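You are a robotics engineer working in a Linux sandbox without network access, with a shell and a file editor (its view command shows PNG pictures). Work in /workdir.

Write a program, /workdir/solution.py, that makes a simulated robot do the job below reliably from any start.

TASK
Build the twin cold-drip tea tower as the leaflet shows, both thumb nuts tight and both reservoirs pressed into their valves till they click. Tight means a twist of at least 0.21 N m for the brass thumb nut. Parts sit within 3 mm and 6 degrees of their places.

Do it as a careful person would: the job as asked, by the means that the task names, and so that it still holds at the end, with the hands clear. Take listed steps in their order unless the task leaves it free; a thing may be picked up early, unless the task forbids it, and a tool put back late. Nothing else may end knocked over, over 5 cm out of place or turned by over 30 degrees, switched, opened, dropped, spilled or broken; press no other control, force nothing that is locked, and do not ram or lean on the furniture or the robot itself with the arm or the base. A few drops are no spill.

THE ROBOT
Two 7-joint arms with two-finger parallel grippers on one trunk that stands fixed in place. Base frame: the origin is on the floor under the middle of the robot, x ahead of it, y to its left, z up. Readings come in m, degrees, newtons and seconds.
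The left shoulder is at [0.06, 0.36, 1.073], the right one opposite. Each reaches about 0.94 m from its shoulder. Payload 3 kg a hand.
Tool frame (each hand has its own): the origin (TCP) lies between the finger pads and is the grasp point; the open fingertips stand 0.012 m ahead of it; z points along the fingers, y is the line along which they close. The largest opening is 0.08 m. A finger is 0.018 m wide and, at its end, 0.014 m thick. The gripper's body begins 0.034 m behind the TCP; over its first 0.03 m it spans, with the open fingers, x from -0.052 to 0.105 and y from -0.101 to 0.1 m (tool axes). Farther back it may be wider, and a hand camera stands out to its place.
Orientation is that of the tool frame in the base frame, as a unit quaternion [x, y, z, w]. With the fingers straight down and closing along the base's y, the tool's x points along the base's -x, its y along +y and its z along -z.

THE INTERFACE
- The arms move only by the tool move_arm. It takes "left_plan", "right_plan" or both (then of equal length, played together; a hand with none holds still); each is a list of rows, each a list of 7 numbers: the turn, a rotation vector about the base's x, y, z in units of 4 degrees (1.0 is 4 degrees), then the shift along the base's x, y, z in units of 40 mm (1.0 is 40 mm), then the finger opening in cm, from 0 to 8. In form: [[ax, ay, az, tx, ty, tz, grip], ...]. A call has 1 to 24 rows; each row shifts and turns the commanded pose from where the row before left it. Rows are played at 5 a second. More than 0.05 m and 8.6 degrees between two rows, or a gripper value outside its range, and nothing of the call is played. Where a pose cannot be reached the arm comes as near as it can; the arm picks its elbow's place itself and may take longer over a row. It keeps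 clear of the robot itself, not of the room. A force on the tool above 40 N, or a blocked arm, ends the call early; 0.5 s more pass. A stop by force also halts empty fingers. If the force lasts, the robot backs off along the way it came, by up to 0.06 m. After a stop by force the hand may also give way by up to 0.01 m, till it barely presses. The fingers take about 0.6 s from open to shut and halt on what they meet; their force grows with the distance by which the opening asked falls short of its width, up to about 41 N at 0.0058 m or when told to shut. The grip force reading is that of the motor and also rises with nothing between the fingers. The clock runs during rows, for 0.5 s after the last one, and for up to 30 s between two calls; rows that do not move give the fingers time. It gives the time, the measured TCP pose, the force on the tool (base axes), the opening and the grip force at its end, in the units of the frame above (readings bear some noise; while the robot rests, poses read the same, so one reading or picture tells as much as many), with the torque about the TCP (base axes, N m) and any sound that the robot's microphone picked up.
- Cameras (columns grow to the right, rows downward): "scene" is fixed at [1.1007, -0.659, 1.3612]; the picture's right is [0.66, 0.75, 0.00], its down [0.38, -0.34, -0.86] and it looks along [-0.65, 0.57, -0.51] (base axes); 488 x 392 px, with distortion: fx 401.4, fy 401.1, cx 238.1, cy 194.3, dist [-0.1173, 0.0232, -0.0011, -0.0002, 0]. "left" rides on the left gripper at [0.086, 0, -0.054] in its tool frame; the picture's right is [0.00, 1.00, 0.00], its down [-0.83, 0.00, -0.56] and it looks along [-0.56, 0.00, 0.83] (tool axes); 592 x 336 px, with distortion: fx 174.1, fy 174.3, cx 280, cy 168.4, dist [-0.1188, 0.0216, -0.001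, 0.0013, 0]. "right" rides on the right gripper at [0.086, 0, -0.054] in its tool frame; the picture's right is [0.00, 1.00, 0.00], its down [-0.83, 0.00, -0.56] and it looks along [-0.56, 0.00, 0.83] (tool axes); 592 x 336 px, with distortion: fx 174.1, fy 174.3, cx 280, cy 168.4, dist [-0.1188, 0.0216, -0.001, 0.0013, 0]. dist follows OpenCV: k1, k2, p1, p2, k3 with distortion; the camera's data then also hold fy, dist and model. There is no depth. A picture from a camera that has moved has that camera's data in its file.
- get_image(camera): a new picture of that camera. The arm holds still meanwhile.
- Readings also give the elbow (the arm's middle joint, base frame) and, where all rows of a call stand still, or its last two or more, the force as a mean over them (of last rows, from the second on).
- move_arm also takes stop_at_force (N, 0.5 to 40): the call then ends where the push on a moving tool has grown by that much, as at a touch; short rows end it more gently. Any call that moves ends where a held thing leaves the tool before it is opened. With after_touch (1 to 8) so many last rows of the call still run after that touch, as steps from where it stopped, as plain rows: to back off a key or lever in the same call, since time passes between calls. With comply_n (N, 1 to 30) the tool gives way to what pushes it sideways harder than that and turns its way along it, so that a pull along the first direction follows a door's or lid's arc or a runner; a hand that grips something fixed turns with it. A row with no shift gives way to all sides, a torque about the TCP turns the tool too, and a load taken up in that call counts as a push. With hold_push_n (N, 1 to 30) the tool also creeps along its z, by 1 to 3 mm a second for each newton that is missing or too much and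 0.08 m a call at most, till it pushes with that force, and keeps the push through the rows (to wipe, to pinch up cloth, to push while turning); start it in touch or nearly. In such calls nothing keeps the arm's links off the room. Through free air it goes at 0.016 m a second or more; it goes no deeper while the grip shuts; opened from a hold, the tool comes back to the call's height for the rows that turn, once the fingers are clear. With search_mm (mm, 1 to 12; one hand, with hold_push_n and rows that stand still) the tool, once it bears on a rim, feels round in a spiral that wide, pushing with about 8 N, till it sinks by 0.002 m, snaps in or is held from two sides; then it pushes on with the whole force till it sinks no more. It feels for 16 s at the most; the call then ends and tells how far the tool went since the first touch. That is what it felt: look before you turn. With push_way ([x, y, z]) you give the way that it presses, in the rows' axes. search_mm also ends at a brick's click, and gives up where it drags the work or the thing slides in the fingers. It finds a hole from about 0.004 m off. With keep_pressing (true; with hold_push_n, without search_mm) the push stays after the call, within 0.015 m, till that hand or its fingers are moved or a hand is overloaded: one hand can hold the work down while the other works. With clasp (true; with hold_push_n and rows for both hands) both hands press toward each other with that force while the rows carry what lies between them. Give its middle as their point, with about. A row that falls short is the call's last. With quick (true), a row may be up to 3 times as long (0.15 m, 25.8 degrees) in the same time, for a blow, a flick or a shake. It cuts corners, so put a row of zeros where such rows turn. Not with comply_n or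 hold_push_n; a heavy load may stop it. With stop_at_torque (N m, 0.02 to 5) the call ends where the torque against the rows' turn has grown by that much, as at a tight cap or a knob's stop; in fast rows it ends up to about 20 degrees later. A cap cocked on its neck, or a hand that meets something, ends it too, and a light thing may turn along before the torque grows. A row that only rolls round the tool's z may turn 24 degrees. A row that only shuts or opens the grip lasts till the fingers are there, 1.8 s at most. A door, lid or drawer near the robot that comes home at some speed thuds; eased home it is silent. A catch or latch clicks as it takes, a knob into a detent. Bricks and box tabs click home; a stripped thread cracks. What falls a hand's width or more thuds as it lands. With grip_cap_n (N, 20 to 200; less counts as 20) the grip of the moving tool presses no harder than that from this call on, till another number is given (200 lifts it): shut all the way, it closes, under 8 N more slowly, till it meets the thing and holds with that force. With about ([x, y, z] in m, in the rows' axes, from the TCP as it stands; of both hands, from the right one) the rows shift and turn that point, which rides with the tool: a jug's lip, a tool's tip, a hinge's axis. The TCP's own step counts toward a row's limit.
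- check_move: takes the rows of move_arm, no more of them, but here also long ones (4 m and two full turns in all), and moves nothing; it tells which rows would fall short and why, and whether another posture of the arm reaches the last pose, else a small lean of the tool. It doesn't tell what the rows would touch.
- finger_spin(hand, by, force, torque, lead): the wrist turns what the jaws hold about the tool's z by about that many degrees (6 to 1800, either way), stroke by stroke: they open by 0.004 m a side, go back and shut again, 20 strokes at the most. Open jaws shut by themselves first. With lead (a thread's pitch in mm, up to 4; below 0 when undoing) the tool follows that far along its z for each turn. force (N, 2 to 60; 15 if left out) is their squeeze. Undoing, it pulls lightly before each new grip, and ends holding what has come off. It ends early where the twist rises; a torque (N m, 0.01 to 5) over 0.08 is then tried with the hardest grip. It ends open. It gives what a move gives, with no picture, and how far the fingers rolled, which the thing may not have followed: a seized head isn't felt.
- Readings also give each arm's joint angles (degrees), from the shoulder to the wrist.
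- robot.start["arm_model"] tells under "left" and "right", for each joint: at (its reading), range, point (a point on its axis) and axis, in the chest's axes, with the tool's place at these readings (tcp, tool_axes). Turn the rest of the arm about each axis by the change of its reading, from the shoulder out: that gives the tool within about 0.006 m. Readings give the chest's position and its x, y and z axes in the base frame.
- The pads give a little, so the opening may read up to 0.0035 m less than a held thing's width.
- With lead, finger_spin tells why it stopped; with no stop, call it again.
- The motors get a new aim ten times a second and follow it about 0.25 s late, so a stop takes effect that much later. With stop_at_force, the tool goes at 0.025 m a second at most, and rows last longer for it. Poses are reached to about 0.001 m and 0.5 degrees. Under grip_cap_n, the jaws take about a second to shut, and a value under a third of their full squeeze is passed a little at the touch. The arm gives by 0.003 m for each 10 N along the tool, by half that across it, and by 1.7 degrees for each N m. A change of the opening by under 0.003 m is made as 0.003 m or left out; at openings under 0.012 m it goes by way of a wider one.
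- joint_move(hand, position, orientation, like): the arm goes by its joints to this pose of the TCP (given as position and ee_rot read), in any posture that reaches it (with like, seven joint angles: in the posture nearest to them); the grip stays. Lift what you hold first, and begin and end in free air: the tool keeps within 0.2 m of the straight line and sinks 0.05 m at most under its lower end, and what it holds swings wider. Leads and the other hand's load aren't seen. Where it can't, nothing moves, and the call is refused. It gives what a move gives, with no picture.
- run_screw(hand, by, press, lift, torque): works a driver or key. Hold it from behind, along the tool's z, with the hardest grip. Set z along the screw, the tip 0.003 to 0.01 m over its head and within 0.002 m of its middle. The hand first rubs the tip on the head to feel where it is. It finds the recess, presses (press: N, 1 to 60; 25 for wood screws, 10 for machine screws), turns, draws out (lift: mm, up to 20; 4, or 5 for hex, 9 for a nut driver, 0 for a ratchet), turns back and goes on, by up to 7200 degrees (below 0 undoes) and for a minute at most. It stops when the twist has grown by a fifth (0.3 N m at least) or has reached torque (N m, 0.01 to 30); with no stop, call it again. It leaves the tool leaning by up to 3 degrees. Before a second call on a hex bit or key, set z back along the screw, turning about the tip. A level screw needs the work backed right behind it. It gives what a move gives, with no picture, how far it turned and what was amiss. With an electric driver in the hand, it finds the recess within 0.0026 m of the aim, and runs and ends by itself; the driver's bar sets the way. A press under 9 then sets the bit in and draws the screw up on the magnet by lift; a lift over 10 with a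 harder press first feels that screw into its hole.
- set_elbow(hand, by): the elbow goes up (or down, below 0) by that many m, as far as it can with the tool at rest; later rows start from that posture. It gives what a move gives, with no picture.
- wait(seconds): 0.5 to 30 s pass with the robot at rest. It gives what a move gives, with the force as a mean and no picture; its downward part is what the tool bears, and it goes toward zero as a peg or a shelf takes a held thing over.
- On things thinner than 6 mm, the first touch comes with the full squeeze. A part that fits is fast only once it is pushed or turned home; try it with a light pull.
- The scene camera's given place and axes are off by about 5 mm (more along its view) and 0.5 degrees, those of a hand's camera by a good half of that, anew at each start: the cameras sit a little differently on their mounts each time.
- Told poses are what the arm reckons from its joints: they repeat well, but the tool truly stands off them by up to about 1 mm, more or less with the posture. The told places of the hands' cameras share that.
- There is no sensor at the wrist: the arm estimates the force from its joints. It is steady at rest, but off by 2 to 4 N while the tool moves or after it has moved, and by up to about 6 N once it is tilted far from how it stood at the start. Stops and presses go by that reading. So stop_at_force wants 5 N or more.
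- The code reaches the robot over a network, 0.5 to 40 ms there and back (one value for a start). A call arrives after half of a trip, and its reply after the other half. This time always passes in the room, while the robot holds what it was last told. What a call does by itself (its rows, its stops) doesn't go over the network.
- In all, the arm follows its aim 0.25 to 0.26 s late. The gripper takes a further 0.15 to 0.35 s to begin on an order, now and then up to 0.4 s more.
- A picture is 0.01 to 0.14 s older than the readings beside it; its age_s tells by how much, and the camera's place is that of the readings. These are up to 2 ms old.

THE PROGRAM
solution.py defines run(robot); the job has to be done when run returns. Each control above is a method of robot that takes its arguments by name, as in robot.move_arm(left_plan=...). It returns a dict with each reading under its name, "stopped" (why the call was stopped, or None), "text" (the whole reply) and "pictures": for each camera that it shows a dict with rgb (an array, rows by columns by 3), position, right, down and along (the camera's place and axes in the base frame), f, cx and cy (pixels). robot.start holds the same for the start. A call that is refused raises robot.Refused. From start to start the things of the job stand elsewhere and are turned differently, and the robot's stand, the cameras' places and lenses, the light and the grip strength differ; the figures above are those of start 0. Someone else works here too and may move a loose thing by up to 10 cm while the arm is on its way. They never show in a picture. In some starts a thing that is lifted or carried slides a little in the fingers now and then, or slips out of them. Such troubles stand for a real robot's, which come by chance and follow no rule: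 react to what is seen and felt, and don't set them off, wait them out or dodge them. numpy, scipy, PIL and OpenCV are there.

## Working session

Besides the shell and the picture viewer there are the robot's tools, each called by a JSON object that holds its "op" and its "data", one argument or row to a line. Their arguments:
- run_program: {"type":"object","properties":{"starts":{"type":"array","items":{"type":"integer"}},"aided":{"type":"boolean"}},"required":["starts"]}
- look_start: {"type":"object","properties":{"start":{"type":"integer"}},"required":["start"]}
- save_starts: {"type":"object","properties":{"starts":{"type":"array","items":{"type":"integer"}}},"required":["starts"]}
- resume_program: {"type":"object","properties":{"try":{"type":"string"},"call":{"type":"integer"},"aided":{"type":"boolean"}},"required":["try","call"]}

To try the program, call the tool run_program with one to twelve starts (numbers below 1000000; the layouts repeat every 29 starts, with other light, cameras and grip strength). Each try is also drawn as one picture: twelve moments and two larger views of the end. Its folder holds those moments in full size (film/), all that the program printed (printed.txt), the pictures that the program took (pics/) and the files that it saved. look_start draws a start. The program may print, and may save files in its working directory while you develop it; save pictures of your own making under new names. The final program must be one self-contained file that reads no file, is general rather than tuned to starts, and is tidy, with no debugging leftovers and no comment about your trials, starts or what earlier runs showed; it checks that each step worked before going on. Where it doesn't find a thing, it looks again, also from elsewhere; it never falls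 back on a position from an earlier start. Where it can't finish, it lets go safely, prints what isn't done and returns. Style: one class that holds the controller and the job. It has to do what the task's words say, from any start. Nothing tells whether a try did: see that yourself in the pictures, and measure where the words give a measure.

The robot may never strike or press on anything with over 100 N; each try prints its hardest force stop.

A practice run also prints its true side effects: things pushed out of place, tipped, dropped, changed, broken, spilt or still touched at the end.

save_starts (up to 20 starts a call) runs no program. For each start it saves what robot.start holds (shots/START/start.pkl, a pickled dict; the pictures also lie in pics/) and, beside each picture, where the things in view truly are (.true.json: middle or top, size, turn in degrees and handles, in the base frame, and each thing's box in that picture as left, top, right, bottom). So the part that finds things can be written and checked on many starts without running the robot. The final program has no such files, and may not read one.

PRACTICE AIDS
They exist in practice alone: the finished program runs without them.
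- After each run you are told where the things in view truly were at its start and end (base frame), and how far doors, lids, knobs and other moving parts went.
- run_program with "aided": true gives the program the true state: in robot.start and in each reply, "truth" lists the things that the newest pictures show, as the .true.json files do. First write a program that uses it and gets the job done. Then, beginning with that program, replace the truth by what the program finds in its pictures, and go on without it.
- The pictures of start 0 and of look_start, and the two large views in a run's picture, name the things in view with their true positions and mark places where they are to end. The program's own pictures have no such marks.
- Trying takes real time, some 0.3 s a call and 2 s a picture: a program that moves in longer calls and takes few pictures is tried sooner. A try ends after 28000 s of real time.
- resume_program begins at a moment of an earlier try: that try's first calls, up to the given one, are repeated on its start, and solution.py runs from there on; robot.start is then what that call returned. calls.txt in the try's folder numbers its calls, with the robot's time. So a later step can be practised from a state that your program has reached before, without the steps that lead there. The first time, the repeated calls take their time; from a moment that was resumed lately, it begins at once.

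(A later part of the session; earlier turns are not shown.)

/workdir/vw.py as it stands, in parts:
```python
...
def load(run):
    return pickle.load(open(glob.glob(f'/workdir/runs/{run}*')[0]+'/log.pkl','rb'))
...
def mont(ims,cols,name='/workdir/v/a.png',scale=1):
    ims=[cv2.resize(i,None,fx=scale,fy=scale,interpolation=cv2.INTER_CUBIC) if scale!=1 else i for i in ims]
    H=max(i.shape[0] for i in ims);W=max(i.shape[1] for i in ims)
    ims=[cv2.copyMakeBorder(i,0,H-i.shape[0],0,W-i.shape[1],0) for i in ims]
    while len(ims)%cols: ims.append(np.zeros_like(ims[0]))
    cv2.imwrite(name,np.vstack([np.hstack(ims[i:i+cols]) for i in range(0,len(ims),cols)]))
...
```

{"op": "run_program", "data": {
  "starts": [29]
}}

```text
start 29: the program ran to its end; ended at 34 s after 32 calls; force stops 0; side effects: none; picture: runs/007_start29/film.png
truly, at the start (base frame, m): tower base middle [0.512, -0.06, 0.865], turned 2.0 degrees; tower shelf middle [0.553, 0.146, 0.759], turned -1.0 degrees; glass beaker middle [0.308, -0.19, 0.773], turned 11.0 degrees; amber brew glass middle [0.53, 0.05, 0.791], turned 2.0 degrees; white filter middle [0.386, -0.223, 0.772], turned -7.0 degrees; brass spacer middle [0.689, -0.034, 0.786], turned 0.0 degrees; black drip valve middle [0.44, 0.048, 0.77], turned 2.0 degrees; wooden lid middle [0.333, 0.064, 0.754], turned -79.0 degrees; tower shelf middle [0.555, 0.232, 0.759], turned -1.0 degrees; glass beaker middle [0.673, -0.205, 0.773], turned -126.0 degrees; amber brew glass middle [0.623, 0.05, 0.791], turned -3.0 degrees; white filter middle [0.836, -0.026, 0.772], turned 119.0 degrees; brass spacer middle [0.783, -0.106, 0.786], turned -17.0 degrees; black drip valve middle [0.713, 0.046, 0.77],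 turned -3.0 degrees; wooden lid middle [0.371, 0.205, 0.754], turned -9.0 degrees; brass thumb nut middle [0.475, -0.206, 0.748], turned 32.0 degrees
truly, at the end (base frame, m): tower base middle [0.512, -0.06, 0.865], turned 2.0 degrees; tower shelf middle [0.553, 0.146, 0.759], turned -1.0 degrees; glass beaker middle [0.308, -0.19, 0.773], turned 11.0 degrees; amber brew glass middle [0.53, 0.05, 0.791], turned 2.0 degrees; white filter middle [0.386, -0.223, 0.772], turned -7.0 degrees; brass spacer middle [0.689, -0.034, 0.786], turned 0.0 degrees; black drip valve middle [0.44, 0.048, 0.77], turned 2.0 degrees; wooden lid middle [0.333, 0.064, 0.754], turned -79.0 degrees; tower shelf middle [0.555, 0.232, 0.759], turned -1.0 degrees; glass beaker middle [0.673, -0.205, 0.773], turned -126.0 degrees; amber brew glass middle [0.623, 0.05, 0.791], turned -3.0 degrees; white filter middle [0.836, -0.026, 0.772], turned 119.0 degrees; brass spacer middle [0.783, -0.106, 0.786], turned -17.0 degrees; black drip valve middle [0.713, 0.046, 0.77], turned -3.0 degrees; wooden lid middle [0.371, 0.205, 0.754], turned -9.0 degrees; brass thumb nut middle [0.475, -0.206, 0.748], turned 32.0 degrees
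None
mv [0. 0. 0.] 1 t 17.1 err [0.4 1.1 0. ] rv [0.   0.   0.46] F [0.6, -0.7, 0.1] -0.03 None
mv [ 0.  0. -4.] 2 t 18.0 err [ 0.4  0.7 -0.2] rv [0.   0.   0.46] F [0.1, -0.8, 0.4] -0.01 None
mv [ 0.  0. -4.] 2 t 18.9 err [0.5 1.  0.1] rv [0.   0.   0.46] F [0.2, -0.1, 0.4] 0.01 None
mv [ 0.  0. -4.] 2 t 19.8 err [0.7 0.9 0.2] rv [0.   0.   0.46] F [-0.1, -0.3, 1.2] 0.08 None
mv [ 0.  0. -4.] 2 t 20.7 err [ 0.2  0.4 -0.2] rv [0.   0.   0.46] F [-0.8, -0.2, -0.5] 0.09 None
mv [ 0.  0. 16.] 2 t 21.6 err [ 0.2  0.7 -0.3] rv [ 0.   -0.11  0.46] F [0.1, -0.9, -0.4] -0.05 None
wait t 23.1 err [ 0.1  0.6 -0.6] rv [0.   0.   0.46] F [0.0, -0.9, -0.3] -0.04 None
mv [ 0.  0. -4.] 2 t 24.0 err [ 0.   0.5 -0.1] rv [0.   0.   0.46] F [0.2, -0.4, -0.1] -0.02 None
mv [ 0.  0. -4.] 2 t 24.9 err [0.4 0.7 0.1] rv [ 0.   -0.11  0.46] F [0.6, 0.0, 0.1] -0.02 None
mv [ 0.  0. -4.] 2 t 25.8 err [ 0.7  0.6 -0.2] rv [ 0.   -0.11  0.46] F [0.3, -0.4, 0.0] 0.03 None
mv [-100.    0.   50.] 4 t 27.3 err [-0.2  0.4 -0.7] rv [ 0.    0.12 30.49] F [-0.3, -0.1, 0.7] 0.0 None
wait t 28.8 err [-0.1  0.5 -0.7] rv [ 0.    0.12 30.49] F [0.0, -0.5, 0.3] 0.01 None
mv [86.  0.  0.] 3 t 29.9 err [0.2 0.6 0.7] rv [ 0.    0.12 30.49] F [-0.8, 0.4, 1.2] -0.17 None
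wait t 31.4 err [ 0.   0.5 -0.2] rv [ 0.    0.12 30.38] F [-0.9, 0.1, 0.6] -0.09 None
mv [  0.   0. -50.] 3 t 32.5 err [ 0.   0.8 -0.2] rv [ 0.    0.12 30.38] F [0.0, -0.3, -0.1] -0.09 None
wait t 34.0 err [ 0.   0.8 -0.1] rv [ 0.    0.12 30.38] F [0.0, -0.4, -0.3] -0.09 None
t: 34.0
left_position: [0.3309, 0.2991, 1.2502]
left_ee_rot: [0.001, 1.0, 0.0, -0.001]
left_wrist_force: [-0.3, -1.6, 0.3]
left_mean force: [-0.34, -1.21, 0.2]
left_moment: [0.21, 0.04, 0.05]
left_grip_width: 0.08
left_grasp_force: 0.0
left_joint angles: [14.1, -49.2, -0.8, 134.2, -0.6, 95.1, 13.4]
left_elbow: [-0.12, 0.4061, 1.3422]
right_position: [0.6636, -0.1427, 1.0844]
right_ee_rot: [-0.262, 0.965, 0.0, -0.001]
right_wrist_force: [0.0, -0.4, -0.3]
right_mean force: [0.09, -0.37, -0.31]
right_moment: [0.11, -0.03, -0.09]
right_grip_width: 0.08
right_grasp_force: 0.0
right_joint angles: [10.2, 16.2, 10.9, 95.4, -3.3, 68.8, -8.6]
right_elbow: [0.22, -0.3148, 1.354]
chest position: [0.0, 0.0001, 1.0729]
chest axes: [[1.0, 0.0, 0.0], [0.0, 1.0, 0.0], [0.0, 0.0, 1.0]]
right hand would fall short: row 1 (row 1: the arm is stretched; short by 0.183 m and 0.0 degrees; no clear posture reaches the last pose from here)
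dict_keys(['stopped', 'text', 'taken', 'pictures'])
```

```bash
cd /workdir; head -16 runs/007_start29/printed.txt; python3 - <<'E'
from vw import *
from scipy.spatial.transform import Rotation as Rot
np.set_printoptions(precision=2,suppress=True,linewidth=200)
for l in load('005')[:14]+load('006')[:12]:
    if l['cam']=='scene':continue
    h=l['cam'];p=l['pic'];st=l['state'];R=Rot.from_quat(st[h+'_ee_rot']).as_matrix()
    print(h,(p['position']-st[h+'_position']-R@[0.0859,0,-0.0543])*1000,p['position'],p['age_s'], st['chest position'])
E
```

```text
wait t 3.9 err [ 0.1  0.  -0.1] rv [0. 0. 0.] F [-0.7, 0.1, -0.8] 0.08 None
mv [100. 200.  50.] 7 t 5.8 err [-0.2  0.9  0.4] rv [-0.11  0.    0.  ] F [-0.4, -1.7, 0.2] -0.09 None
wait t 6.8 err [-0.3  0.9  0. ] rv [0. 0. 0.] F [0.0, -1.1, -0.2] -0.06 None
wait t 8.3 err [-0.3  0.9  0. ] rv [0. 0. 0.] F [0.0, -1.1, -0.1] -0.06 None
wait t 10.8 err [-0.3  0.9  0. ] rv [0. 0. 0.] F [0.0, -1.1, -0.2] -0.06 None
mv [0.3 0.  0. ] 1 t 11.5 err [0.3 0.4 0.2] rv [0. 0. 0.] F [0.0, -0.6, -0.1] -0.04 None
mv [0.3 0.  0. ] 1 t 12.2 err [-0.1  0.4  0.1] rv [0. 0. 0.] F [0.0, -0.6, -0.2] -0.03 None
mv [0.3 0.  0. ] 1 t 12.9 err [-0.4  0.4  0.1] rv [0. 0. 0.] F [-0.1, -0.7, -0.1] -0.03 None
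mv [ 0.  -0.3  0. ] 1 t 13.6 err [-0.4  0.7  0.1] rv [0. 0. 0.] F [0.1, -0.6, -0.2] -0.03 None
mv [ 0.  -0.3  0. ] 1 t 14.3 err [0.4 0.7 0.1] rv [0. 0. 0.] F [0.9, -0.8, 0.5] -0.01 None
mv [ 0.  -0.3  0. ] 1 t 15.0 err [0.3 1.1 0. ] rv [0. 0. 0.] F [0.9, -0.8, 0.4] -0.01 None
mv [0. 0. 0.] 1 t 15.7 err [0.3 1.1 0. ] rv [0. 0. 0.] F [0.9, -0.8, 0.4] -0.01 None
mv [0. 0. 0.] 1 t 16.4 err [0.3 1.1 0. ] rv [0.   0.   0.46] F [0.6, -0.8, 0.2] -0.03 None
mv [0. 0. 0.] 1 t 17.1 err [0.4 1.1 0. ] rv [0.   0.   0.46] F [0.6, -0.7, 0.1] -0.03 None
mv [ 0.  0. -4.] 2 t 18.0 err [ 0.4  0.7 -0.2] rv [0.   0.   0.46] F [0.1, -0.8, 0.4] -0.01 None
mv [ 0.  0. -4.] 2 t 18.9 err [0.5 1.  0.1] rv [0.   0.   0.46] F [0.2, -0.1, 0.4] 0.01 None
right [0.51 0.89 0.27] [ 0.26 -0.2   1.1 ] 0.044 [-0.0, -0.0003, 1.0729]
right [0.9  0.48 0.3 ] [ 0.26 -0.05  1.1 ] 0.026 [-0.0, -0.0004, 1.0729]
right [ 0.36  0.8  -0.09] [0.27 0.1  1.11] 0.042 [-0.0001, -0.0005, 1.0729]
right [0.69 0.84 0.23] [0.44 0.1  1.1 ] 0.024 [-0.0001, -0.0003, 1.0729]
right [0.64 1.06 0.36] [ 0.43 -0.06  1.1 ] 0.039 [-0.0001, -0.0002, 1.0729]
right [0.6  0.73 0.2 ] [ 0.44 -0.2   1.1 ] 0.055 [-0.0001, -0.0002, 1.0729]
right [0.67 1.01 0.29] [ 0.62 -0.2   1.1 ] 0.03 [0.0001, -0.0003, 1.0729]
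right [0.61 0.81 0.47] [ 0.61 -0.05  1.11] 0.045 [-0.0, -0.0005, 1.0729]
right [0.71 1.02 0.07] [0.59 0.08 1.1 ] 0.038 [-0.0, -0.0005, 1.0729]
right [0.71 0.41 0.15] [ 0.35 -0.32  0.95] 0.033 [-0.0, -0.0004, 1.0729]
right [0.97 0.54 0.41] [ 0.43 -0.32  0.95] 0.05 [-0.0001, -0.0003, 1.0729]
right [0.84 0.54 0.07] [ 0.51 -0.32  0.95] 0.033 [-0.0001, -0.0003, 1.0729]
right [1.15 0.41 0.23] [ 0.6  -0.32  0.95] 0.033 [-0.0, -0.0003, 1.0729]
right [0.91 0.34 0.13] [ 0.7  -0.32  0.95] 0.049 [-0.0001, -0.0003, 1.0729]
right [ 0.9   0.8  -0.01] [ 0.45 -0.25  1.27] 0.023 [-0.0, -0.0001, 1.0729]
right [ 0.9   0.8  -0.01] [ 0.45 -0.25  1.27] 0.037 [-0.0, -0.0001, 1.0729]
right [ 0.9   0.7  -0.01] [ 0.45 -0.25  1.27] 0.041 [-0.0, -0.0001, 1.0729]
right [ 0.9   0.8  -0.01] [ 0.45 -0.25  1.27] 0.054 [-0.0, -0.0001, 1.0729]
right [ 0.9   0.8  -0.01] [ 0.45 -0.25  1.27] 0.035 [-0.0, -0.0001, 1.0729]
left [ 0.79  1.1  -0.2 ] [0.5  0.21 1.25] 0.043 [-0.0, -0.0001, 1.0729]
left [ 0.79  1.1  -0.2 ] [0.5  0.21 1.25] 0.022 [-0.0, -0.0001, 1.0729]
left [ 0.79  1.1  -0.2 ] [0.5  0.21 1.25] 0.035 [-0.0, -0.0001, 1.0729]
left [ 0.79  1.1  -0.2 ] [0.5  0.21 1.25] 0.025 [-0.0, -0.0001, 1.0729]
left [ 0.51  1.26 -0.3 ] [0.3  0.15 0.87] 0.025 [0.0001, -0.0001, 1.0729]
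left [ 0.77  0.88 -0.14] [0.3  0.15 0.82] 0.043 [-0.0, -0.0001, 1.0729]
left [ 0.74  1.15 -0.24] [0.5  0.21 1.25] 0.036 [-0.0, -0.0001, 1.0729]
```

```bash
cd /workdir; cat > lib0.py <<'E'
import time, pickle, os
import numpy as np
from scipy.spatial.transform import Rotation as Rot
DOWN=Rot.from_quat([0,1,0,0])
MR=Rot.from_euler('xyz',[-34.24,0,90],degrees=True); MT=np.array([0.0859,0,-0.0543])
def ori(yaw=0,tilt=0,roll=0):
    return Rot.from_euler('z',yaw,degrees=True)*DOWN*Rot.from_euler('y',tilt,degrees=True)*Rot.from_euler('x',roll,degrees=True)
class Dev:
    def __init__(s,robot):
        s.r=robot; s.last=dict(robot.start); s.grip={h:round(robot.start[h+'_grip_width']*100,1) for h in('left','right')}; s.n=0; s.log=[]
        s.cmd={h:(s.pos(h),s.rot(h)) for h in('left','right')}
    def note(s,res,tag=''):
        s.last=res
        return res
    def pos(s,h): return np.array(s.last[h+'_position'])
    def rot(s,h): return Rot.from_quat(s.last[h+'_ee_rot'])
    def show(s,h,tag=''):
        l=s.last
        print(tag,'t',l['t'],'p',l[h+'_position'],'rv',np.round((s.rot(h)*DOWN.inv()).as_rotvec(degrees=True),1),'F',l[h+'_wrist_force'],'M',l[h+'_moment'],'w',l[h+'_grip_width'],'gf',l[h+'_grasp_force'],'stop',l['stopped'],l.get('sound',''))
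    def go(s,h,p=None,R=None,g=None,step=0.04,astep=8,hold=0,**kw):
        p0,R0=s.cmd[h]
        p=p0 if p is None else np.array(p,float); R=R0 if R is None else R
        if g is not None: s.grip[h]=g
        d=p-p0; rv=(R*R0.inv()).as_rotvec(degrees=True)
        n=int(max(1,np.ceil(np.linalg.norm(d)/step),np.ceil(np.linalg.norm(rv)/astep)))
        rows=[list(rv/n/4)+list(d/n/0.04)+[s.grip[h]]]*n+[[0]*6+[s.grip[h]]]*hold
        s.cmd[h]=(p,R)
        for i in range(0,len(rows),24):
            res=s.note(s.r.move_arm(**{h+'_plan':[[float(x) for x in r] for r in rows[i:i+24]]},**kw))
            if res['stopped']:
                print('STOP',res['stopped']); s.cmd[h]=(s.pos(h),s.rot(h)); break
        return res
    def pic(s,cam,tag=''):
        res=s.r.get_image(camera=cam)
        p=res['pictures'][cam]
        s.log.append(dict(tag=tag,cam=cam,pic=dict(p),cmd={h:(c[0],c[1].as_matrix()) for h,c in s.cmd.items()},state={k:v for k,v in s.last.items() if k not in('pictures',)}))
        return p
    def err(s,h,tag=''):
        p=s.pic(h,tag); R=Rot.from_matrix(np.c_[p['right'],p['down'],p['along']])*MR.inv(); t=p['position']-R.apply(MT)
        print(tag,'cam',np.round((t-s.cmd[h][0])*1000,1),np.round((R*s.cmd[h][1].inv()).as_rotvec(degrees=True),2),'tcp',np.round((s.pos(h)-s.cmd[h][0])*1000,1),np.round((s.rot(h)*s.cmd[h][1].inv()).as_rotvec(degrees=True),2))
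    def save(s,name='log.pkl'):
        pickle.dump(s.log,open(name,'wb'))
E
cat lib0.py > solution.py; cat >> solution.py <<'E'
def run(robot):
    d=Dev(robot); h='right'
    d.go('left',[0.33,0.3,1.25])
    d.go(h,[0.5,-0.25,1.08]); p=np.array([0.6,-0.06,1.05])
    d.go(h,p,ori(0)); d.err(h,'s0'); time.sleep(0.3); d.err(h,'s.3'); time.sleep(0.5); d.err(h,'s.8');time.sleep(1); d.err(h,'s1.8')
    for i in range(5):
        p=p+[0.0003,0,0]; d.go(h,p); d.err(h,'x')
    for i in range(3):
        d.go(h,p,ori(0.15*(i+1))); d.err(h,'yaw')
    for i in range(4):
        p=p+[0,0,0.004]; d.go(h,p,step=0.002); d.err(h,'z')
    for hh,sg in (('right',1),('left',-1)):
        d.go(hh,[0.5,-0.06*0,1.1],ori(0))
        for x,y,z,yaw,tilt in [(0.51,-0.06,1.04,0,0),(0.6,-0.06,1.04,0,0),(0.51,-0.06,1.04,45,0),(0.51,-0.06,1.04,90,0),(0.51,-0.06,1.04,135,0),(0.51,-0.06,1.04,180,0),(0.42,-0.06,1.04,180,0),(0.51,-0.06,1.14,90,0),(0.51,-0.06,1.06,90,30),(0.51,-0.06-0.1*sg,1.04,90,-25),(0.51,-0.06,1.04,0,0),(0.51,-0.06,1.04,-45,0),(0.51,-0.06,1.04,-90,0),(0.51,-0.06,1.14,0,0),(0.51,-0.06,1.06,0,30),(0.55,0.1,1.04,0,0)]:
            d.go(hh,[x,y,z],ori(sg*yaw,tilt),hold=2); d.err(hh,'cal')
        d.go(hh,[0.33,-0.4*sg,1.2],ori(0))
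    d.save()
E
```

```text
(no output)
```

{"op": "run_program", "data": {
  "starts": [58]
}}

```text
start 58: the program ran to its end; ended at 101 s after 99 calls; force stops 0; side effects: none; picture: runs/008_start58/film.png
truly, at the start (base frame, m): tower base middle [0.512, -0.06, 0.865], turned 2.0 degrees; tower shelf middle [0.553, 0.146, 0.759], turned -1.0 degrees; glass beaker middle [0.308, -0.19, 0.773], turned 11.0 degrees; amber brew glass middle [0.53, 0.05, 0.791], turned 2.0 degrees; white filter middle [0.386, -0.223, 0.772], turned -7.0 degrees; brass spacer middle [0.689, -0.034, 0.786], turned 0.0 degrees; black drip valve middle [0.44, 0.048, 0.77], turned 2.0 degrees; wooden lid middle [0.333, 0.064, 0.754], turned -79.0 degrees; tower shelf middle [0.555, 0.232, 0.759], turned -1.0 degrees; glass beaker middle [0.673, -0.205, 0.773], turned -126.0 degrees; amber brew glass middle [0.623, 0.05, 0.791], turned -3.0 degrees; white filter middle [0.836, -0.026, 0.772], turned 119.0 degrees; brass spacer middle [0.783, -0.106, 0.786], turned -17.0 degrees; black drip valve middle [0.713, 0.046, 0.77], turned -3.0 degrees; wooden lid middle [0.371, 0.205, 0.754], turned -9.0 degrees; brass thumb nut middle [0.475, -0.206, 0.748], turned 32.0 degrees
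truly, at the end (base frame, m): tower base middle [0.512, -0.06, 0.865], turned 2.0 degrees; tower shelf middle [0.553, 0.146, 0.759], turned -1.0 degrees; glass beaker middle [0.308, -0.19, 0.773], turned 11.0 degrees; amber brew glass middle [0.53, 0.05, 0.791], turned 2.0 degrees; white filter middle [0.386, -0.223, 0.772], turned -7.0 degrees; brass spacer middle [0.689, -0.034, 0.786], turned 0.0 degrees; black drip valve middle [0.44, 0.048, 0.77], turned 2.0 degrees; wooden lid middle [0.333, 0.064, 0.754], turned -79.0 degrees; tower shelf middle [0.555, 0.232, 0.759], turned -1.0 degrees; glass beaker middle [0.673, -0.205, 0.773], turned -126.0 degrees; amber brew glass middle [0.623, 0.05, 0.791], turned -3.0 degrees; white filter middle [0.836, -0.026, 0.772], turned 119.0 degrees; brass spacer middle [0.783, -0.106, 0.786], turned -17.0 degrees; black drip valve middle [0.713, 0.046, 0.77], turned -3.0 degrees; wooden lid middle [0.371, 0.205, 0.754], turned -9.0 degrees; brass thumb nut middle [0.475, -0.206, 0.748], turned 32.0 degrees

cal cam [0.2 0.8 0.1] [0.02 0.03 0.04] tcp [ 0.3  0.  -0.1] [ 0.11 -0.04 -0.03]
cal cam [0.4 1.3 0.4] [ 0.03  0.06 -0.15] tcp [0.2 0.2 0. ] [ 0.11 -0.   -0.23]
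cal cam [ 0.2  0.7 -0.6] [ 0.02  0.02 -0.18] tcp [ 0.1 -0.4 -0.7] [ 0.11 -0.   -0.23]
cal cam [ 0.3  0.7 -0.5] [-0.    0.23  0.12] tcp [ 0.4  0.  -0.4] [0.08 0.24 0.16]
cal cam [ 0.3  0.5 -0.3] [ 0.1  -0.24  0.26] tcp [ 0.5  0.5 -0.5] [ 0.16 -0.27  0.24]
cal cam [-1.   0.5 -1.3] [-0.07  0.07 -0.03] tcp [-0.5 -0.1 -1.2] [ 0.15  0.02 -0.08]
cal cam [-0.5  0.2 -0.9] [-0.   -0.27  0.1 ] tcp [-0.1 -0.7 -1.3] [ 0.11 -0.34  0.11]
cal cam [-0.5  0.4 -0.7] [ 0.01 -0.02 -0.01] tcp [ 0.  -0.8 -1. ] [ 0.11 -0.04 -0.03]
cal cam [-0.1  0.7 -1.2] [-0.11 -0.    0.1 ] tcp [ 0.1 -0.5 -1.6] [ 0.  0. -0.]
cal cam [-1.   0.5 -1.2] [-0.11 -0.09  0.15] tcp [-0.1 -0.2 -1.4] [ 0.   -0.11  0.11]
cal cam [-0.6  0.3 -0.9] [ 0.15 -0.17 -0.2 ] tcp [ 0.1 -0.5 -1.2] [ 0.3 -0.2 -0.2]
cal cam [ -7.7 -28.9   2.2] [-0.17  5.42 -0.01] tcp [ -7.1 -29.5   2.2] [-0.11  5.39  0.  ]
cal cam [-0.8  0.9 -0.1] [-0.09  0.05 -0.07] tcp [-0.1  0.2  0. ] [ 0.    0.   -0.11]
cal cam [ 0.   1.6 -0.3] [-0.1   0.05 -0.1 ] tcp [0.9 0.6 0. ] [ 0.    0.   -0.23]
cal cam [-0.7  1.3  0. ] [-0.07 -0.07 -0.06] tcp [-0.2  0.7  0.2] [-0.04 -0.11 -0.03]
cal cam [-0.1  1.8  0.1] [-0.07 -0.06 -0.12] tcp [0.  1.1 0.3] [ 0.   -0.16 -0.16]
cal cam [-0.4  1.2  0.2] [-0.08 -0.15  0.12] tcp [-0.2  0.7  0.4] [-0.06 -0.15  0.03]
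cal cam [0.4 0.8 0.1] [ 0.04  0.08 -0.03] tcp [0.6 0.2 0.3] [ 0.11  0.11 -0.11]
cal cam [ 0.4  1.  -0.2] [0.01 0.06 0.03] tcp [ 0.2  0.3 -0.2] [ 0.11  0.11 -0.  ]
cal cam [-0.2  1.2 -0.2] [0.02 0.1  0.12] tcp [-0.2  0.3 -0.3] [0.08 0.08 0.16]
cal cam [ 0.2  1.3 -0.1] [ 0.01 -0.01 -0.1 ] tcp [ 0.5  0.5 -0.3] [ 0.08 -0.04 -0.18]
cal cam [-0.   1.3 -0.8] [-0.04  0.21  0.  ] tcp [ 0.1  0.6 -0.5] [-0.    0.16 -0.04]
cal cam [-0.5  1.7 -0.6] [ 0.02 -0.16  0.05] tcp [ 0.   0.9 -0.5] [ 0.11 -0.23  0.  ]
cal cam [-0.5  1.5 -1. ] [ 0.1   0.05 -0.04] tcp [ 0.2  1.2 -0.7] [ 0.26 -0.02 -0.08]
cal cam [ 0.   0.9 -0.5] [ 0.03 -0.05 -0.25] tcp [ 0.1  0.6 -0.5] [ 0.08 -0.08 -0.32]
cal cam [-0.7  1.8 -1. ] [-0.29 -0.01  0.27] tcp [-0.1  1.1 -0.8] [-0.23 -0.11  0.23]
cal cam [-0.3  2.2 -0.8] [-0.33  0.15  0.16] tcp [ 0.4  1.6 -0.7] [-0.22  0.13  0.06]
cal cam [-0.9  1.9 -1.2] [-0.17 -0.13  0.17] tcp [-0.3  1.3 -0.9] [-0.11 -0.23  0.11]
STOP stopped in row 5 (left hand): the arm was blocked (forearm on something outside); the commanded pose is now the measured one
```

```bash
cd /workdir; head -18 runs/008_start58/printed.txt; ls runs/008_start58/film; python3 - <<'E'
from vw import *
import glob
L=load('008')
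for l in L[-17:]:
    s=l['state']; print(s['left_position'],s['left_joint angles'],s['left_elbow'])
f=sorted(glob.glob('runs/008_start58/film/*'))
mont([cv2.imread(x) for x in f[-4:]],2,'v/a.png',1.2)
E
```

```text
s0 cam [-0.6  1.5  0.8] [-0.19  0.16  0.16] tcp [-0.1  0.5  0.5] [-0.11  0.11  0.11]
s.3 cam [-0.5  1.1  0.4] [-0.06  0.08  0.14] tcp [-0.1  0.5  0.5] [-0.11  0.11  0.11]
s.8 cam [-0.5  1.1  0.2] [-0.05  0.08  0.14] tcp [-0.1  0.5  0.5] [-0.11  0.11  0.11]
s1.8 cam [-0.5  1.1  0.2] [-0.05  0.08  0.13] tcp [-0.1  0.5  0.5] [-0.11  0.11  0.11]
x cam [-0.8  1.1  0.2] [-0.05  0.08  0.13] tcp [-0.4  0.   0. ] [0.   0.   0.11]
x cam [-0.4  0.6  0.1] [-0.05  0.09  0.13] tcp [ 0.3 -0.5 -0.1] [0.   0.11 0.11]
x cam [-0.2  1.3 -0.1] [-0.06  0.11  0.15] tcp [ 0.4  0.2 -0.2] [0.   0.11 0.11]
x cam [-0.5  1.3  0.1] [-0.05  0.09  0.15] tcp [ 0.2  0.2 -0.1] [0.   0.   0.11]
x cam [-0.8  1.3  0.1] [-0.05  0.09  0.15] tcp [-0.1  0.2 -0.1] [0.   0.   0.11]
yaw cam [-0.8  1.3  0.1] [-0.05  0.09 -0.  ] tcp [-0.1  0.2 -0.1] [ 0.    0.   -0.04]
yaw cam [-0.8  1.3  0.1] [-0.05  0.09 -0.15] tcp [-0.1  0.2 -0.1] [ 0.    0.   -0.19]
yaw cam [-0.8  1.2  0.1] [-0.05  0.07  0.17] tcp [-0.1  0.1 -0.1] [0.   0.   0.12]
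z cam [-0.8  1.2  0.6] [-0.05  0.07  0.2 ] tcp [-0.3  0.1  0.4] [0.   0.   0.12]
z cam [-0.9  1.1  0.1] [-0.05  0.09  0.18] tcp [-0.2  0.2 -0.2] [0.   0.   0.12]
z cam [-0.7  1.1 -0.2] [-0.03  0.09  0.18] tcp [-0.2  0.1 -0.1] [0.11 0.   0.12]
z cam [-0.6  1.1 -0.4] [-0.03  0.07  0.18] tcp [-0.1  0.4 -0.7] [0.   0.   0.12]
cal cam [-0.9  0.4  0.1] [0.05 0.09 0.08] tcp [-0.4 -0.5 -0.1] [0.11 0.   0.11]
cal cam [-0.9  0.9 -0.3] [0.04 0.09 0.13] tcp [-0.1 -0.1 -0.6] [0.11 0.11 0.11]
00_0s.png
01_11s.png
02_16s.png
03_28s.png
04_42s.png
05_49s.png
06_59s.png
07_65s.png
08_76s.png
09_87s.png
10_95s.png
11_101s.png
[0.3312, 0.3, 1.2498] [15.2, -49.4, -1.6, 134.4, -1.1, 95.0, 13.9] [-0.119, 0.4109, 1.3408]
[0.5099, -0.0598, 1.04] [24.0, 13.9, 20.6, 106.0, -5.5, 61.0, 46.6] [0.1859, 0.2719, 1.3611]
[0.6009, -0.0594, 1.04] [23.3, 26.6, 17.8, 87.5, -8.5, 67.2, 42.5] [0.2441, 0.253, 1.32]
[0.5098, -0.0593, 1.0402] [18.9, 14.3, 26.1, 106.1, -7.2, 61.1, 2.7] [0.1901, 0.2771, 1.3609]
[0.51, -0.0589, 1.0403] [14.7, 14.9, 30.7, 106.1, -8.6, 61.2, -41.5] [0.1941, 0.2811, 1.36]
[0.5098, -0.0593, 1.0404] [10.3, 15.6, 35.6, 106.1, -10.4, 61.4, -85.0] [0.199, 0.2859, 1.3589]
[0.5106, -0.0598, 1.0403] [5.6, 17.0, 41.0, 105.6, -12.6, 62.1, -128.8] [0.2059, 0.2913, 1.357]
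[0.4202, -0.0597, 1.0398] [5.0, 3.9, 45.1, 119.8, -3.3, 57.6, -128.3] [0.135, 0.2951, 1.384]
[0.5098, -0.0597, 1.1397] [10.4, 12.0, 36.1, 95.5, -7.3, 75.0, -42.1] [0.1801, 0.289, 1.368]
[0.5105, -0.0595, 1.0597] [26.4, 30.8, 31.1, 79.9, -31.5, 99.5, -30.9] [0.2399, 0.2229, 1.3077]
[0.5101, 0.0406, 1.0395] [-1.7, -2.4, 32.6, 129.7, 33.6, 44.1, -81.8] [0.1182, 0.3171, 1.3921]
[0.51, -0.0591, 1.0395] [13.3, 15.1, 32.3, 106.2, -9.4, 61.2, 49.2] [0.1958, 0.2831, 1.36]
[0.5102, -0.0588, 1.0393] [18.2, 14.6, 26.8, 106.0, -7.6, 61.3, 92.9] [0.192, 0.2769, 1.3601]
[0.5101, -0.0594, 1.0395] [95.6, 23.4, -59.2, 105.3, 22.1, 64.0, 118.2] [0.1149, 0.1901, 1.3459]
[0.5099, -0.0589, 1.1392] [86.0, 13.8, -48.1, 95.9, 10.7, 74.9, 36.2] [0.1299, 0.236, 1.367]
[0.5104, -0.0584, 1.0593] [64.6, 33.8, -38.7, 77.9, 34.1, 102.7, 25.3] [0.2051, 0.175, 1.3]
[0.5497, 0.1013, 1.0391] [80.6, 4.7, -53.6, 120.0, 4.5, 57.1, 24.8] [0.1379, 0.2971, 1.384]
```

View /workdir/v/a.png

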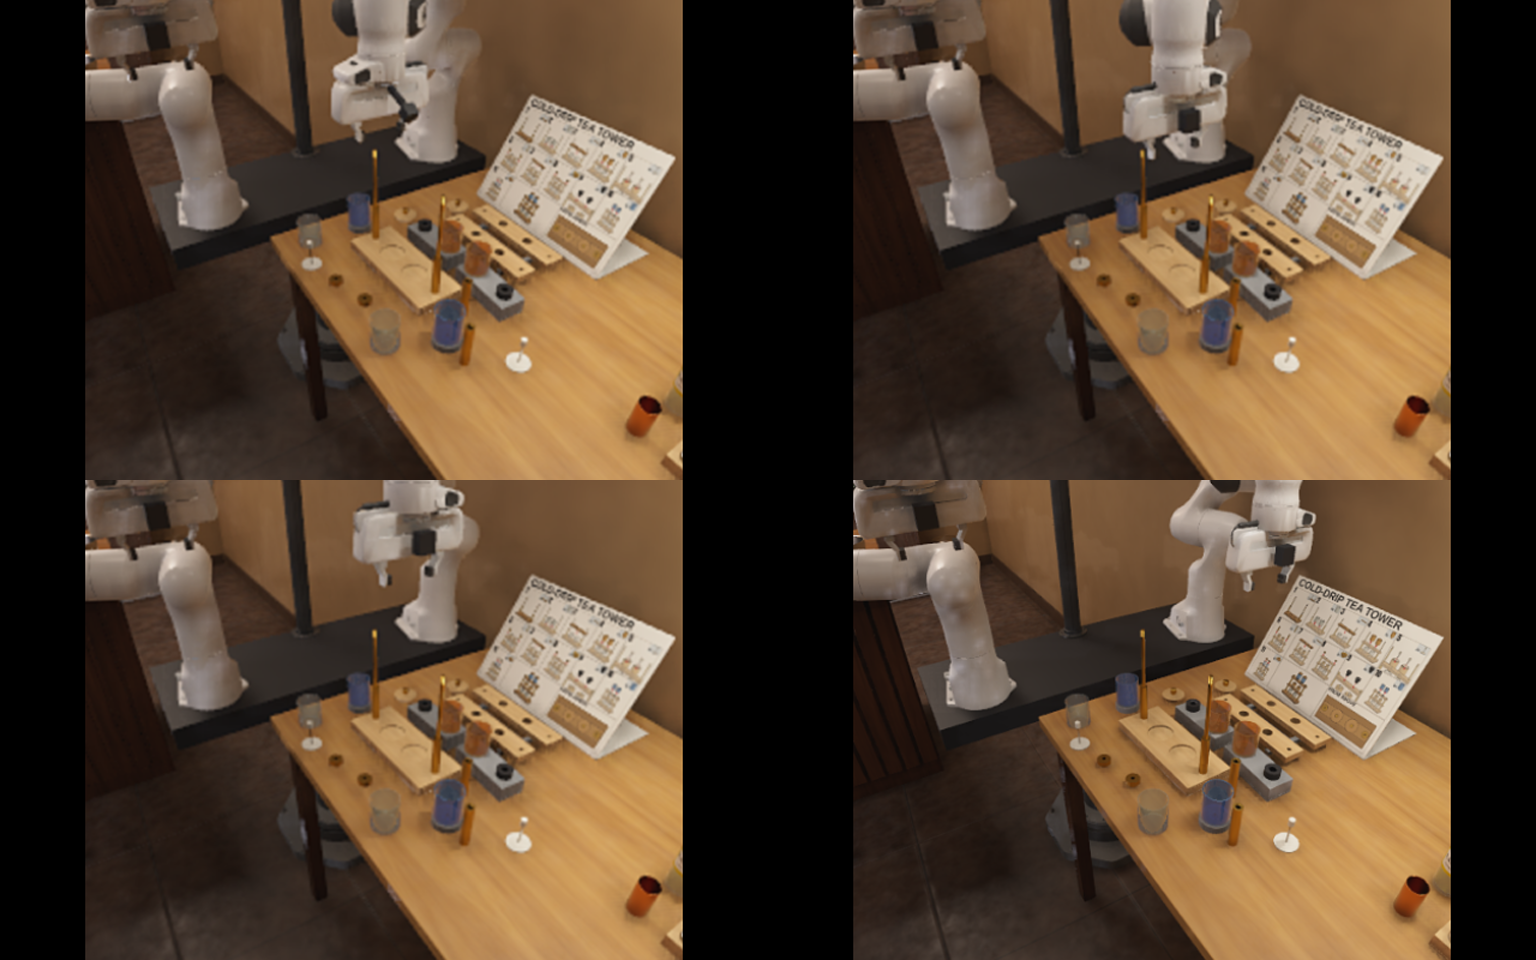

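```bash
cd /workdir; cat > fit0.py <<'E'
import numpy as np, cv2
from types import SimpleNamespace as NS
from scipy.spatial.transform import Rotation as Rot
MR=Rot.from_euler('xyz',[-34.24,0,90],degrees=True).as_matrix(); MT=np.array([0.0859,0,-0.0543])
def rv(v): return cv2.Rodrigues(np.asarray(v,float))[0]
def mkview(p,hand):
    C=np.c_[p['right'],p['down'],p['along']]; u,_,vt=np.linalg.svd(C); R=u@vt@MR.T
    return NS(hand=hand,R=R,p=p['position']-R@MT,img=p['rgb'].astype(np.float32),K=(p['f'],p['fy'],p['cx'],p['cy']),dist=p['dist'],rgb=p['rgb'])
def cam(v,m):
    return v.R@rv(m[3:])@MR, v.p+v.R@(MT+m[:3])
def pix(v,Y):
    z=np.maximum(Y[...,2],1e-4);x=Y[...,0]/z;y=Y[...,1]/z;k1,k2,p1,p2,k3=v.dist;r2=x*x+y*y;k=1+r2*(k1+r2*(k2+r2*k3))
    return np.stack([v.K[0]*(x*k+2*p1*x*y+p2*(r2+2*x*x))+v.K[2],v.K[1]*(y*k+p1*(r2+2*y*y)+2*p2*x*y)+v.K[3]],-1)
def outline(prims,eye,px=2.0):
    P=[];T=[];I=[]
    for i,pr in enumerate(prims):
        if pr[0]=='ring':
            _,x,y,z,r,mode=pr[:6]; c=np.array([x,y,z]); n=int(np.clip(2*np.pi*r*174/np.linalg.norm(eye-c)/px,12,120))
            a=np.arange(n)*2*np.pi/n; d=np.c_[np.cos(a),np.sin(a),0*a]; f=d@(eye-c)-r
            k={'all':f>-9,'near':f>0,'far':f<0}[mode]
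            p=(c+r*d)[k];t=np.c_[-d[:,1],d[:,0],0*a][k]
        elif pr[0]=='side':
            _,x,y,z0,z1,r=pr[:6]; e=eye[:2]-[x,y]; D=np.linalg.norm(e)
            if D<2*r: continue
            a0=np.arctan2(e[1],e[0]);b=np.arccos(r/D)
            n=int(np.clip(abs(np.arctan2(D,eye[2]-z1)-np.arctan2(D,eye[2]-z0))*174/px,2,60)); zs=z0+(np.arange(n)+.5)/n*(z1-z0)
            p=np.vstack([np.c_[np.full(n,x+r*np.cos(a0+s*b)),np.full(n,y+r*np.sin(a0+s*b)),zs] for s in(1,-1)])
            t=np.vstack([np.tile([0,0,s],(n,1)) for s in (1.,-1.)])
        else:
            a,b=np.array(pr[1]),np.array(pr[2]); n=int(np.clip(np.linalg.norm(b-a)*174/np.linalg.norm(eye-(a+b)/2)/px,3,80))
            p=a+((np.arange(n)+.5)/n)[:,None]*(b-a);t=np.tile((b-a)/np.linalg.norm(b-a),(n,1))
        P.append(p);T.append(t);I.append(np.full(len(p),i))
    return np.vstack(P),np.vstack(T),np.concatenate(I)
def edges(v,uv,tg,rng,pol):
    n=np.c_[tg[:,1],-tg[:,0]]
    s=np.arange(-rng-1,rng+1.01,0.25)
    prof=0
    for w in(-0.8,0,0.8):
        q=(uv[:,None]+s[None,:,None]*n[:,None]+w*tg[:,None]).astype(np.float32)
        prof=prof+cv2.remap(v.img,q[...,0],q[...,1],cv2.INTER_CUBIC)/3
    g=prof[:,4:]-prof[:,:-4]; s=s[2:-2]
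    m=np.linalg.norm(g,axis=2)
    m=np.where((pol[:,None]==0)|(pol[:,None]*g.sum(2)>0),m,0)
    pk=(m[:,1:-1]>=m[:,:-2])&(m[:,1:-1]>m[:,2:])
    sc=np.where(pk,m[:,1:-1]*np.exp(-0.5*(s[1:-1]/rng)**2),0); k=sc.argmax(1)+1; i=np.arange(len(k))
    a,b,c=m[i,k-1],m[i,k],m[i,k+1]
    off=s[k]+0.25*np.clip(0.5*(a-c)/np.minimum(a-2*b+c,-1e-6),-.5,.5)
    return n,off,np.where(sc.max(1)>0,b,0)
def free(v,uv):
    H,W=v.img.shape[:2]
    ok=(uv[:,0]>3)&(uv[:,0]<W-4)&(uv[:,1]>3)&(uv[:,1]<285)
    d=np.abs(uv[:,0]-v.K[2])
    return ok&~((uv[:,1]>208)&(d>55)&(d<112+(uv[:,1]-208)*0.9))
E
cat > t_cal.py <<'E'
from vw import *
from fit0 import *
from scipy.optimize import least_squares
import sys
np.set_printoptions(precision=2,suppress=True,linewidth=200)
L=[l for l in load(sys.argv[1]) if l['tag']=='cal']
def base(d):
    zt,rr,ro,rs,rrod,hx,hy,zs,so=d
    pr=[]
    c=[(-hx,-hy,zt),(hx,-hy,zt),(hx,hy,zt),(-hx,hy,zt)]
    for i in range(4): pr.append(('line',c[i],c[(i+1)%4]))
    for s in(-1,1):
        pr+=[('side',s*ro,0,zt+.005,zs-0.005,rs),('side',s*ro,0,zs+0.01,0.985,rrod),('ring',s*so,0,zt,rr,'near')]
    return pr
D0=np.array([0.768,0.029,0.112,0.0085,0.004,0.135,0.055,0.851,0.042])
for hand in('right','left'):
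    V=[mkview(l['pic'],hand) for l in L if l['cam']==hand]
    x=np.r_[np.zeros(6),0.512,-0.0595,0,0,0,np.radians(2),D0,np.zeros(6*len(V))]
    def local(x,i):
        v=V[i];Rc,pc=cam(v,x[:6]);e=x[21+6*i:27+6*i];Rc=rv(e[3:])@Rc;pc=pc+e[:3]
        Ro=rv(x[9:12]); o=np.array([0,0,0.768])
        return Ro.T@Rc,Ro.T@(pc-x[6:9]-o)+o
    for it,rng in enumerate([6,4,3,2,1.5,1.5]):
        obs=[]
        for i,v in enumerate(V):
            Rc,pc=local(x,i);P,T,I=outline(base(x[12:21]),pc);Y=(P-pc)@Rc;uv=pix(v,Y);t=pix(v,Y+1e-4*T@Rc)-uv;t/=np.linalg.norm(t,axis=1)[:,None]
            ok=free(v,uv)&(Y[:,2]>0.02)
            n,off,st=edges(v,uv,t,rng,np.where(I<4,-1,0)*0)
            ok&=st>6
            Ps=[]
            for k in range(9):
                d=x[12:21].copy();d[k]+=1e-7;P2=outline(base(d),pc)[0];Ps.append((P2-P)/1e-7 if P2.shape==P.shape else 0*P)
            obs.append((P[ok],np.array(Ps)[:,ok],n[ok],(uv+off[:,None]*n)[ok],I[ok]))
        d0=x[12:21].copy()
        def res(x):
            r=[]
            for i,v in enumerate(V):
                P,Ps,n,q,I=obs[i];Rc,pc=local(x,i)
                r.append(((pix(v,(P+np.tensordot(x[12:21]-d0,Ps,1)-pc)@Rc)-q)*n).sum(1))
            return np.concatenate(r)
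        sig=np.r_[[.003]*3,[.006]*3,1,1,.001,.002,.002,1,[0.002 if it>1 else 1e-6]*9,np.tile([.0003]*3+[.0005]*3,len(V))*(1 if it>1 else 1e-3)]
        sig[12+5]=1e-6
        mu=np.r_[np.zeros(6),x[6:8],0,0,0,x[11],D0,np.zeros(6*len(V))]
        for k in range(3):
            r=res(x);J=np.array([(res(x+1e-6*e)-r)/1e-6 for e in np.eye(len(x))]).T
            w=1/(1+(r/(0.25*rng))**2)**2/0.6**2
            H=J.T@(w[:,None]*J)+np.diag(1/sig**2)
            x=x-np.linalg.solve(H,J.T@(w*r)+(x-mu)/sig**2)
    r=res(x);I=np.concatenate([o[4] for o in obs])
    print(hand,'mount',x[:3]*1000,np.degrees(x[3:6]),'+-',np.sqrt(np.diag(np.linalg.inv(H)))[:6]*[1000,1000,1000,57,57,57]);print('base',x[6:9]*1000,np.degrees(x[9:12]),'dims',x[12:21]*1000,'mad',np.median(abs(r)),[round(float(np.median(abs(r[I==k]))),2) for k in range(10)])
    print((x[21:].reshape(-1,6)*[1000,1000,1000,57,57,57]).T)
    ims=[]
    for i in (0,3,6,9):
        im=cv2.resize(V[i].rgb[:,:,::-1],None,fx=3,fy=3,interpolation=cv2.INTER_CUBIC);Rc,pc=local(x,i)
        for u in pix(V[i],(outline(base(x[12:21]),pc,4)[0]-pc)@Rc): cv2.circle(im,tuple(np.clip(np.round((u+.5)*3-.5),-999,9999).astype(int)),1,(0,255,0),-1)
        ims.append(im[:800,400:1300])
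    mont(ims,2,f'v/{hand}.png')
E
time python3 t_cal.py 008
```

```text
right mount [ 0.35  0.56 -3.61] [ 0.1  -0.27  0.03] +- [0.19 0.16 0.44 0.02 0.03 0.06]
base [511.77 -59.41  -0.56] [-0.05  0.04  1.64] dims [765.75  29.36 112.14   8.72   3.88 135.    55.06 851.    41.96] mad 0.12902266908994472 [0.1, 0.14, 0.1, 0.1, 0.16, 0.21, 0.12, 0.16, 0.19, 0.12]
[[ 0.03  0.27  0.11  0.25  0.07 -0.02 -0.04  0.05  0.01  0.19  0.03  0.06 -0.37 -0.06 -0.17 -0.39]
 [-0.01 -0.28  0.05 -0.12 -0.11 -0.18 -0.16 -0.11  0.19  0.02 -0.03 -0.26 -0.01  0.24  0.27  0.5 ]
 [ 0.15  0.06  0.06 -0.04 -0.03  0.06  0.08  0.   -0.04 -0.06  0.11  0.04 -0.15  0.03 -0.06 -0.15]
 [-0.   -0.01  0.01 -0.01 -0.01 -0.01 -0.   -0.    0.01 -0.   -0.02 -0.01  0.01  0.01  0.01  0.03]
 [-0.01 -0.02 -0.01 -0.01 -0.    0.    0.   -0.    0.   -0.01 -0.   -0.01  0.02  0.    0.01  0.02]
 [ 0.01 -0.   -0.   -0.02 -0.    0.    0.   -0.   -0.01 -0.01  0.01 -0.01 -0.01  0.01  0.01  0.  ]]
left mount [-0.83 -0.03  1.37] [-0.36  0.12  0.08] +- [0.17 0.15 0.44 0.02 0.03 0.06]
base [511.34 -60.75  -0.45] [-0.08  0.02  1.56] dims [766.18  29.31 112.06   8.62   3.81 135.    55.11 851.    41.9 ] mad 0.1295136541307386 [0.09, 0.12, 0.1, 0.11, 0.18, 0.2, 0.16, 0.16, 0.2, 0.17]
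[[-0.07  0.01 -0.08 -0.16  0.12  0.11 -0.05  0.1  -0.04 -0.21 -0.07  0.22 -0.04  0.18  0.05 -0.07]
 [-0.13 -0.09  0.05  0.09  0.03  0.04 -0.24  0.07 -0.02 -0.24 -0.1   0.17  0.    0.11  0.19  0.09]
 [ 0.08  0.04 -0.04 -0.06 -0.08  0.14  0.07 -0.   -0.06 -0.18  0.06 -0.04 -0.12  0.03  0.11  0.08]
 [-0.   -0.    0.01  0.01  0.   -0.   -0.01 -0.   -0.01  0.   -0.    0.01  0.    0.    0.01 -0.  ]
 [ 0.   -0.    0.01  0.   -0.01 -0.    0.   -0.01  0.    0.01  0.   -0.01 -0.   -0.01 -0.    0.01]
 [-0.   -0.   -0.   -0.01  0.    0.    0.01  0.   -0.   -0.01  0.01 -0.01 -0.    0.    0.    0.  ]]
real	0m12.347s
user	0m12.773s
sys	0m0.346s
```

```bash
cd /workdir; cat lib0.py > solution.py; cat >> solution.py <<'E'
def both(d,T,hold=2):
    n=1;D={}
    for h,(p,R) in T.items():
        p=np.array(p,float);p0,R0=d.cmd[h];D[h]=(p-p0,(R*R0.inv()).as_rotvec(degrees=True));d.cmd[h]=(p,R)
        n=int(max(n,np.ceil(np.linalg.norm(D[h][0])/0.045),np.ceil(np.linalg.norm(D[h][1])/8)))
    r=d.note(d.r.move_arm(**{h+'_plan':[[float(x) for x in list(v[1]/n/4)+list(v[0]/n/0.04)]+[8.]]*n+[[0.]*6+[8.]]*hold for h,v in D.items()}))
    if r['stopped']: print(r['stopped'])
def run(robot):
    d=Dev(robot)
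    both(d,{h:(np.r_[d.pos(h)[:2],1.1],ori()) for h in('left','right')},0)
    for x in (0.38,0.51,0.64,0.75):
        both(d,{'left':([x,0.15,1.07],ori()),'right':([x,-0.19,1.07],ori())})
        d.pic('left','sur');d.pic('right','sur')
    if abs(robot.start['left_position'][0]-0.5846)<1e-4:
        both(d,{'left':([0.5,0.2,1.25],ori(-90,-56)),'right':([0.5,-0.2,1.15],ori())}); d.pic('left','wrist')
        d.go('right',[0.5,-0.1,1.12],ori(0)); d.go('left',[0.5,0.15,1.29],ori(-90,-56),hold=1); d.pic('left','wrist')
        d.go('left',[0.4,0.13,1.29],ori(-90,-56),hold=1); d.pic('left','wrist')
        d.go('left',[0.5,0.2,1.25],ori(-90,-56))
        d.go('right',[0.36,0.0,1.1],ori(0),hold=1)
        d.go('left',[0.6,0.2,1.25],ori(-140,-50),hold=1); d.show('left'); d.pic('left','wrist')
    d.save()
E
```

```text
(no output)
```

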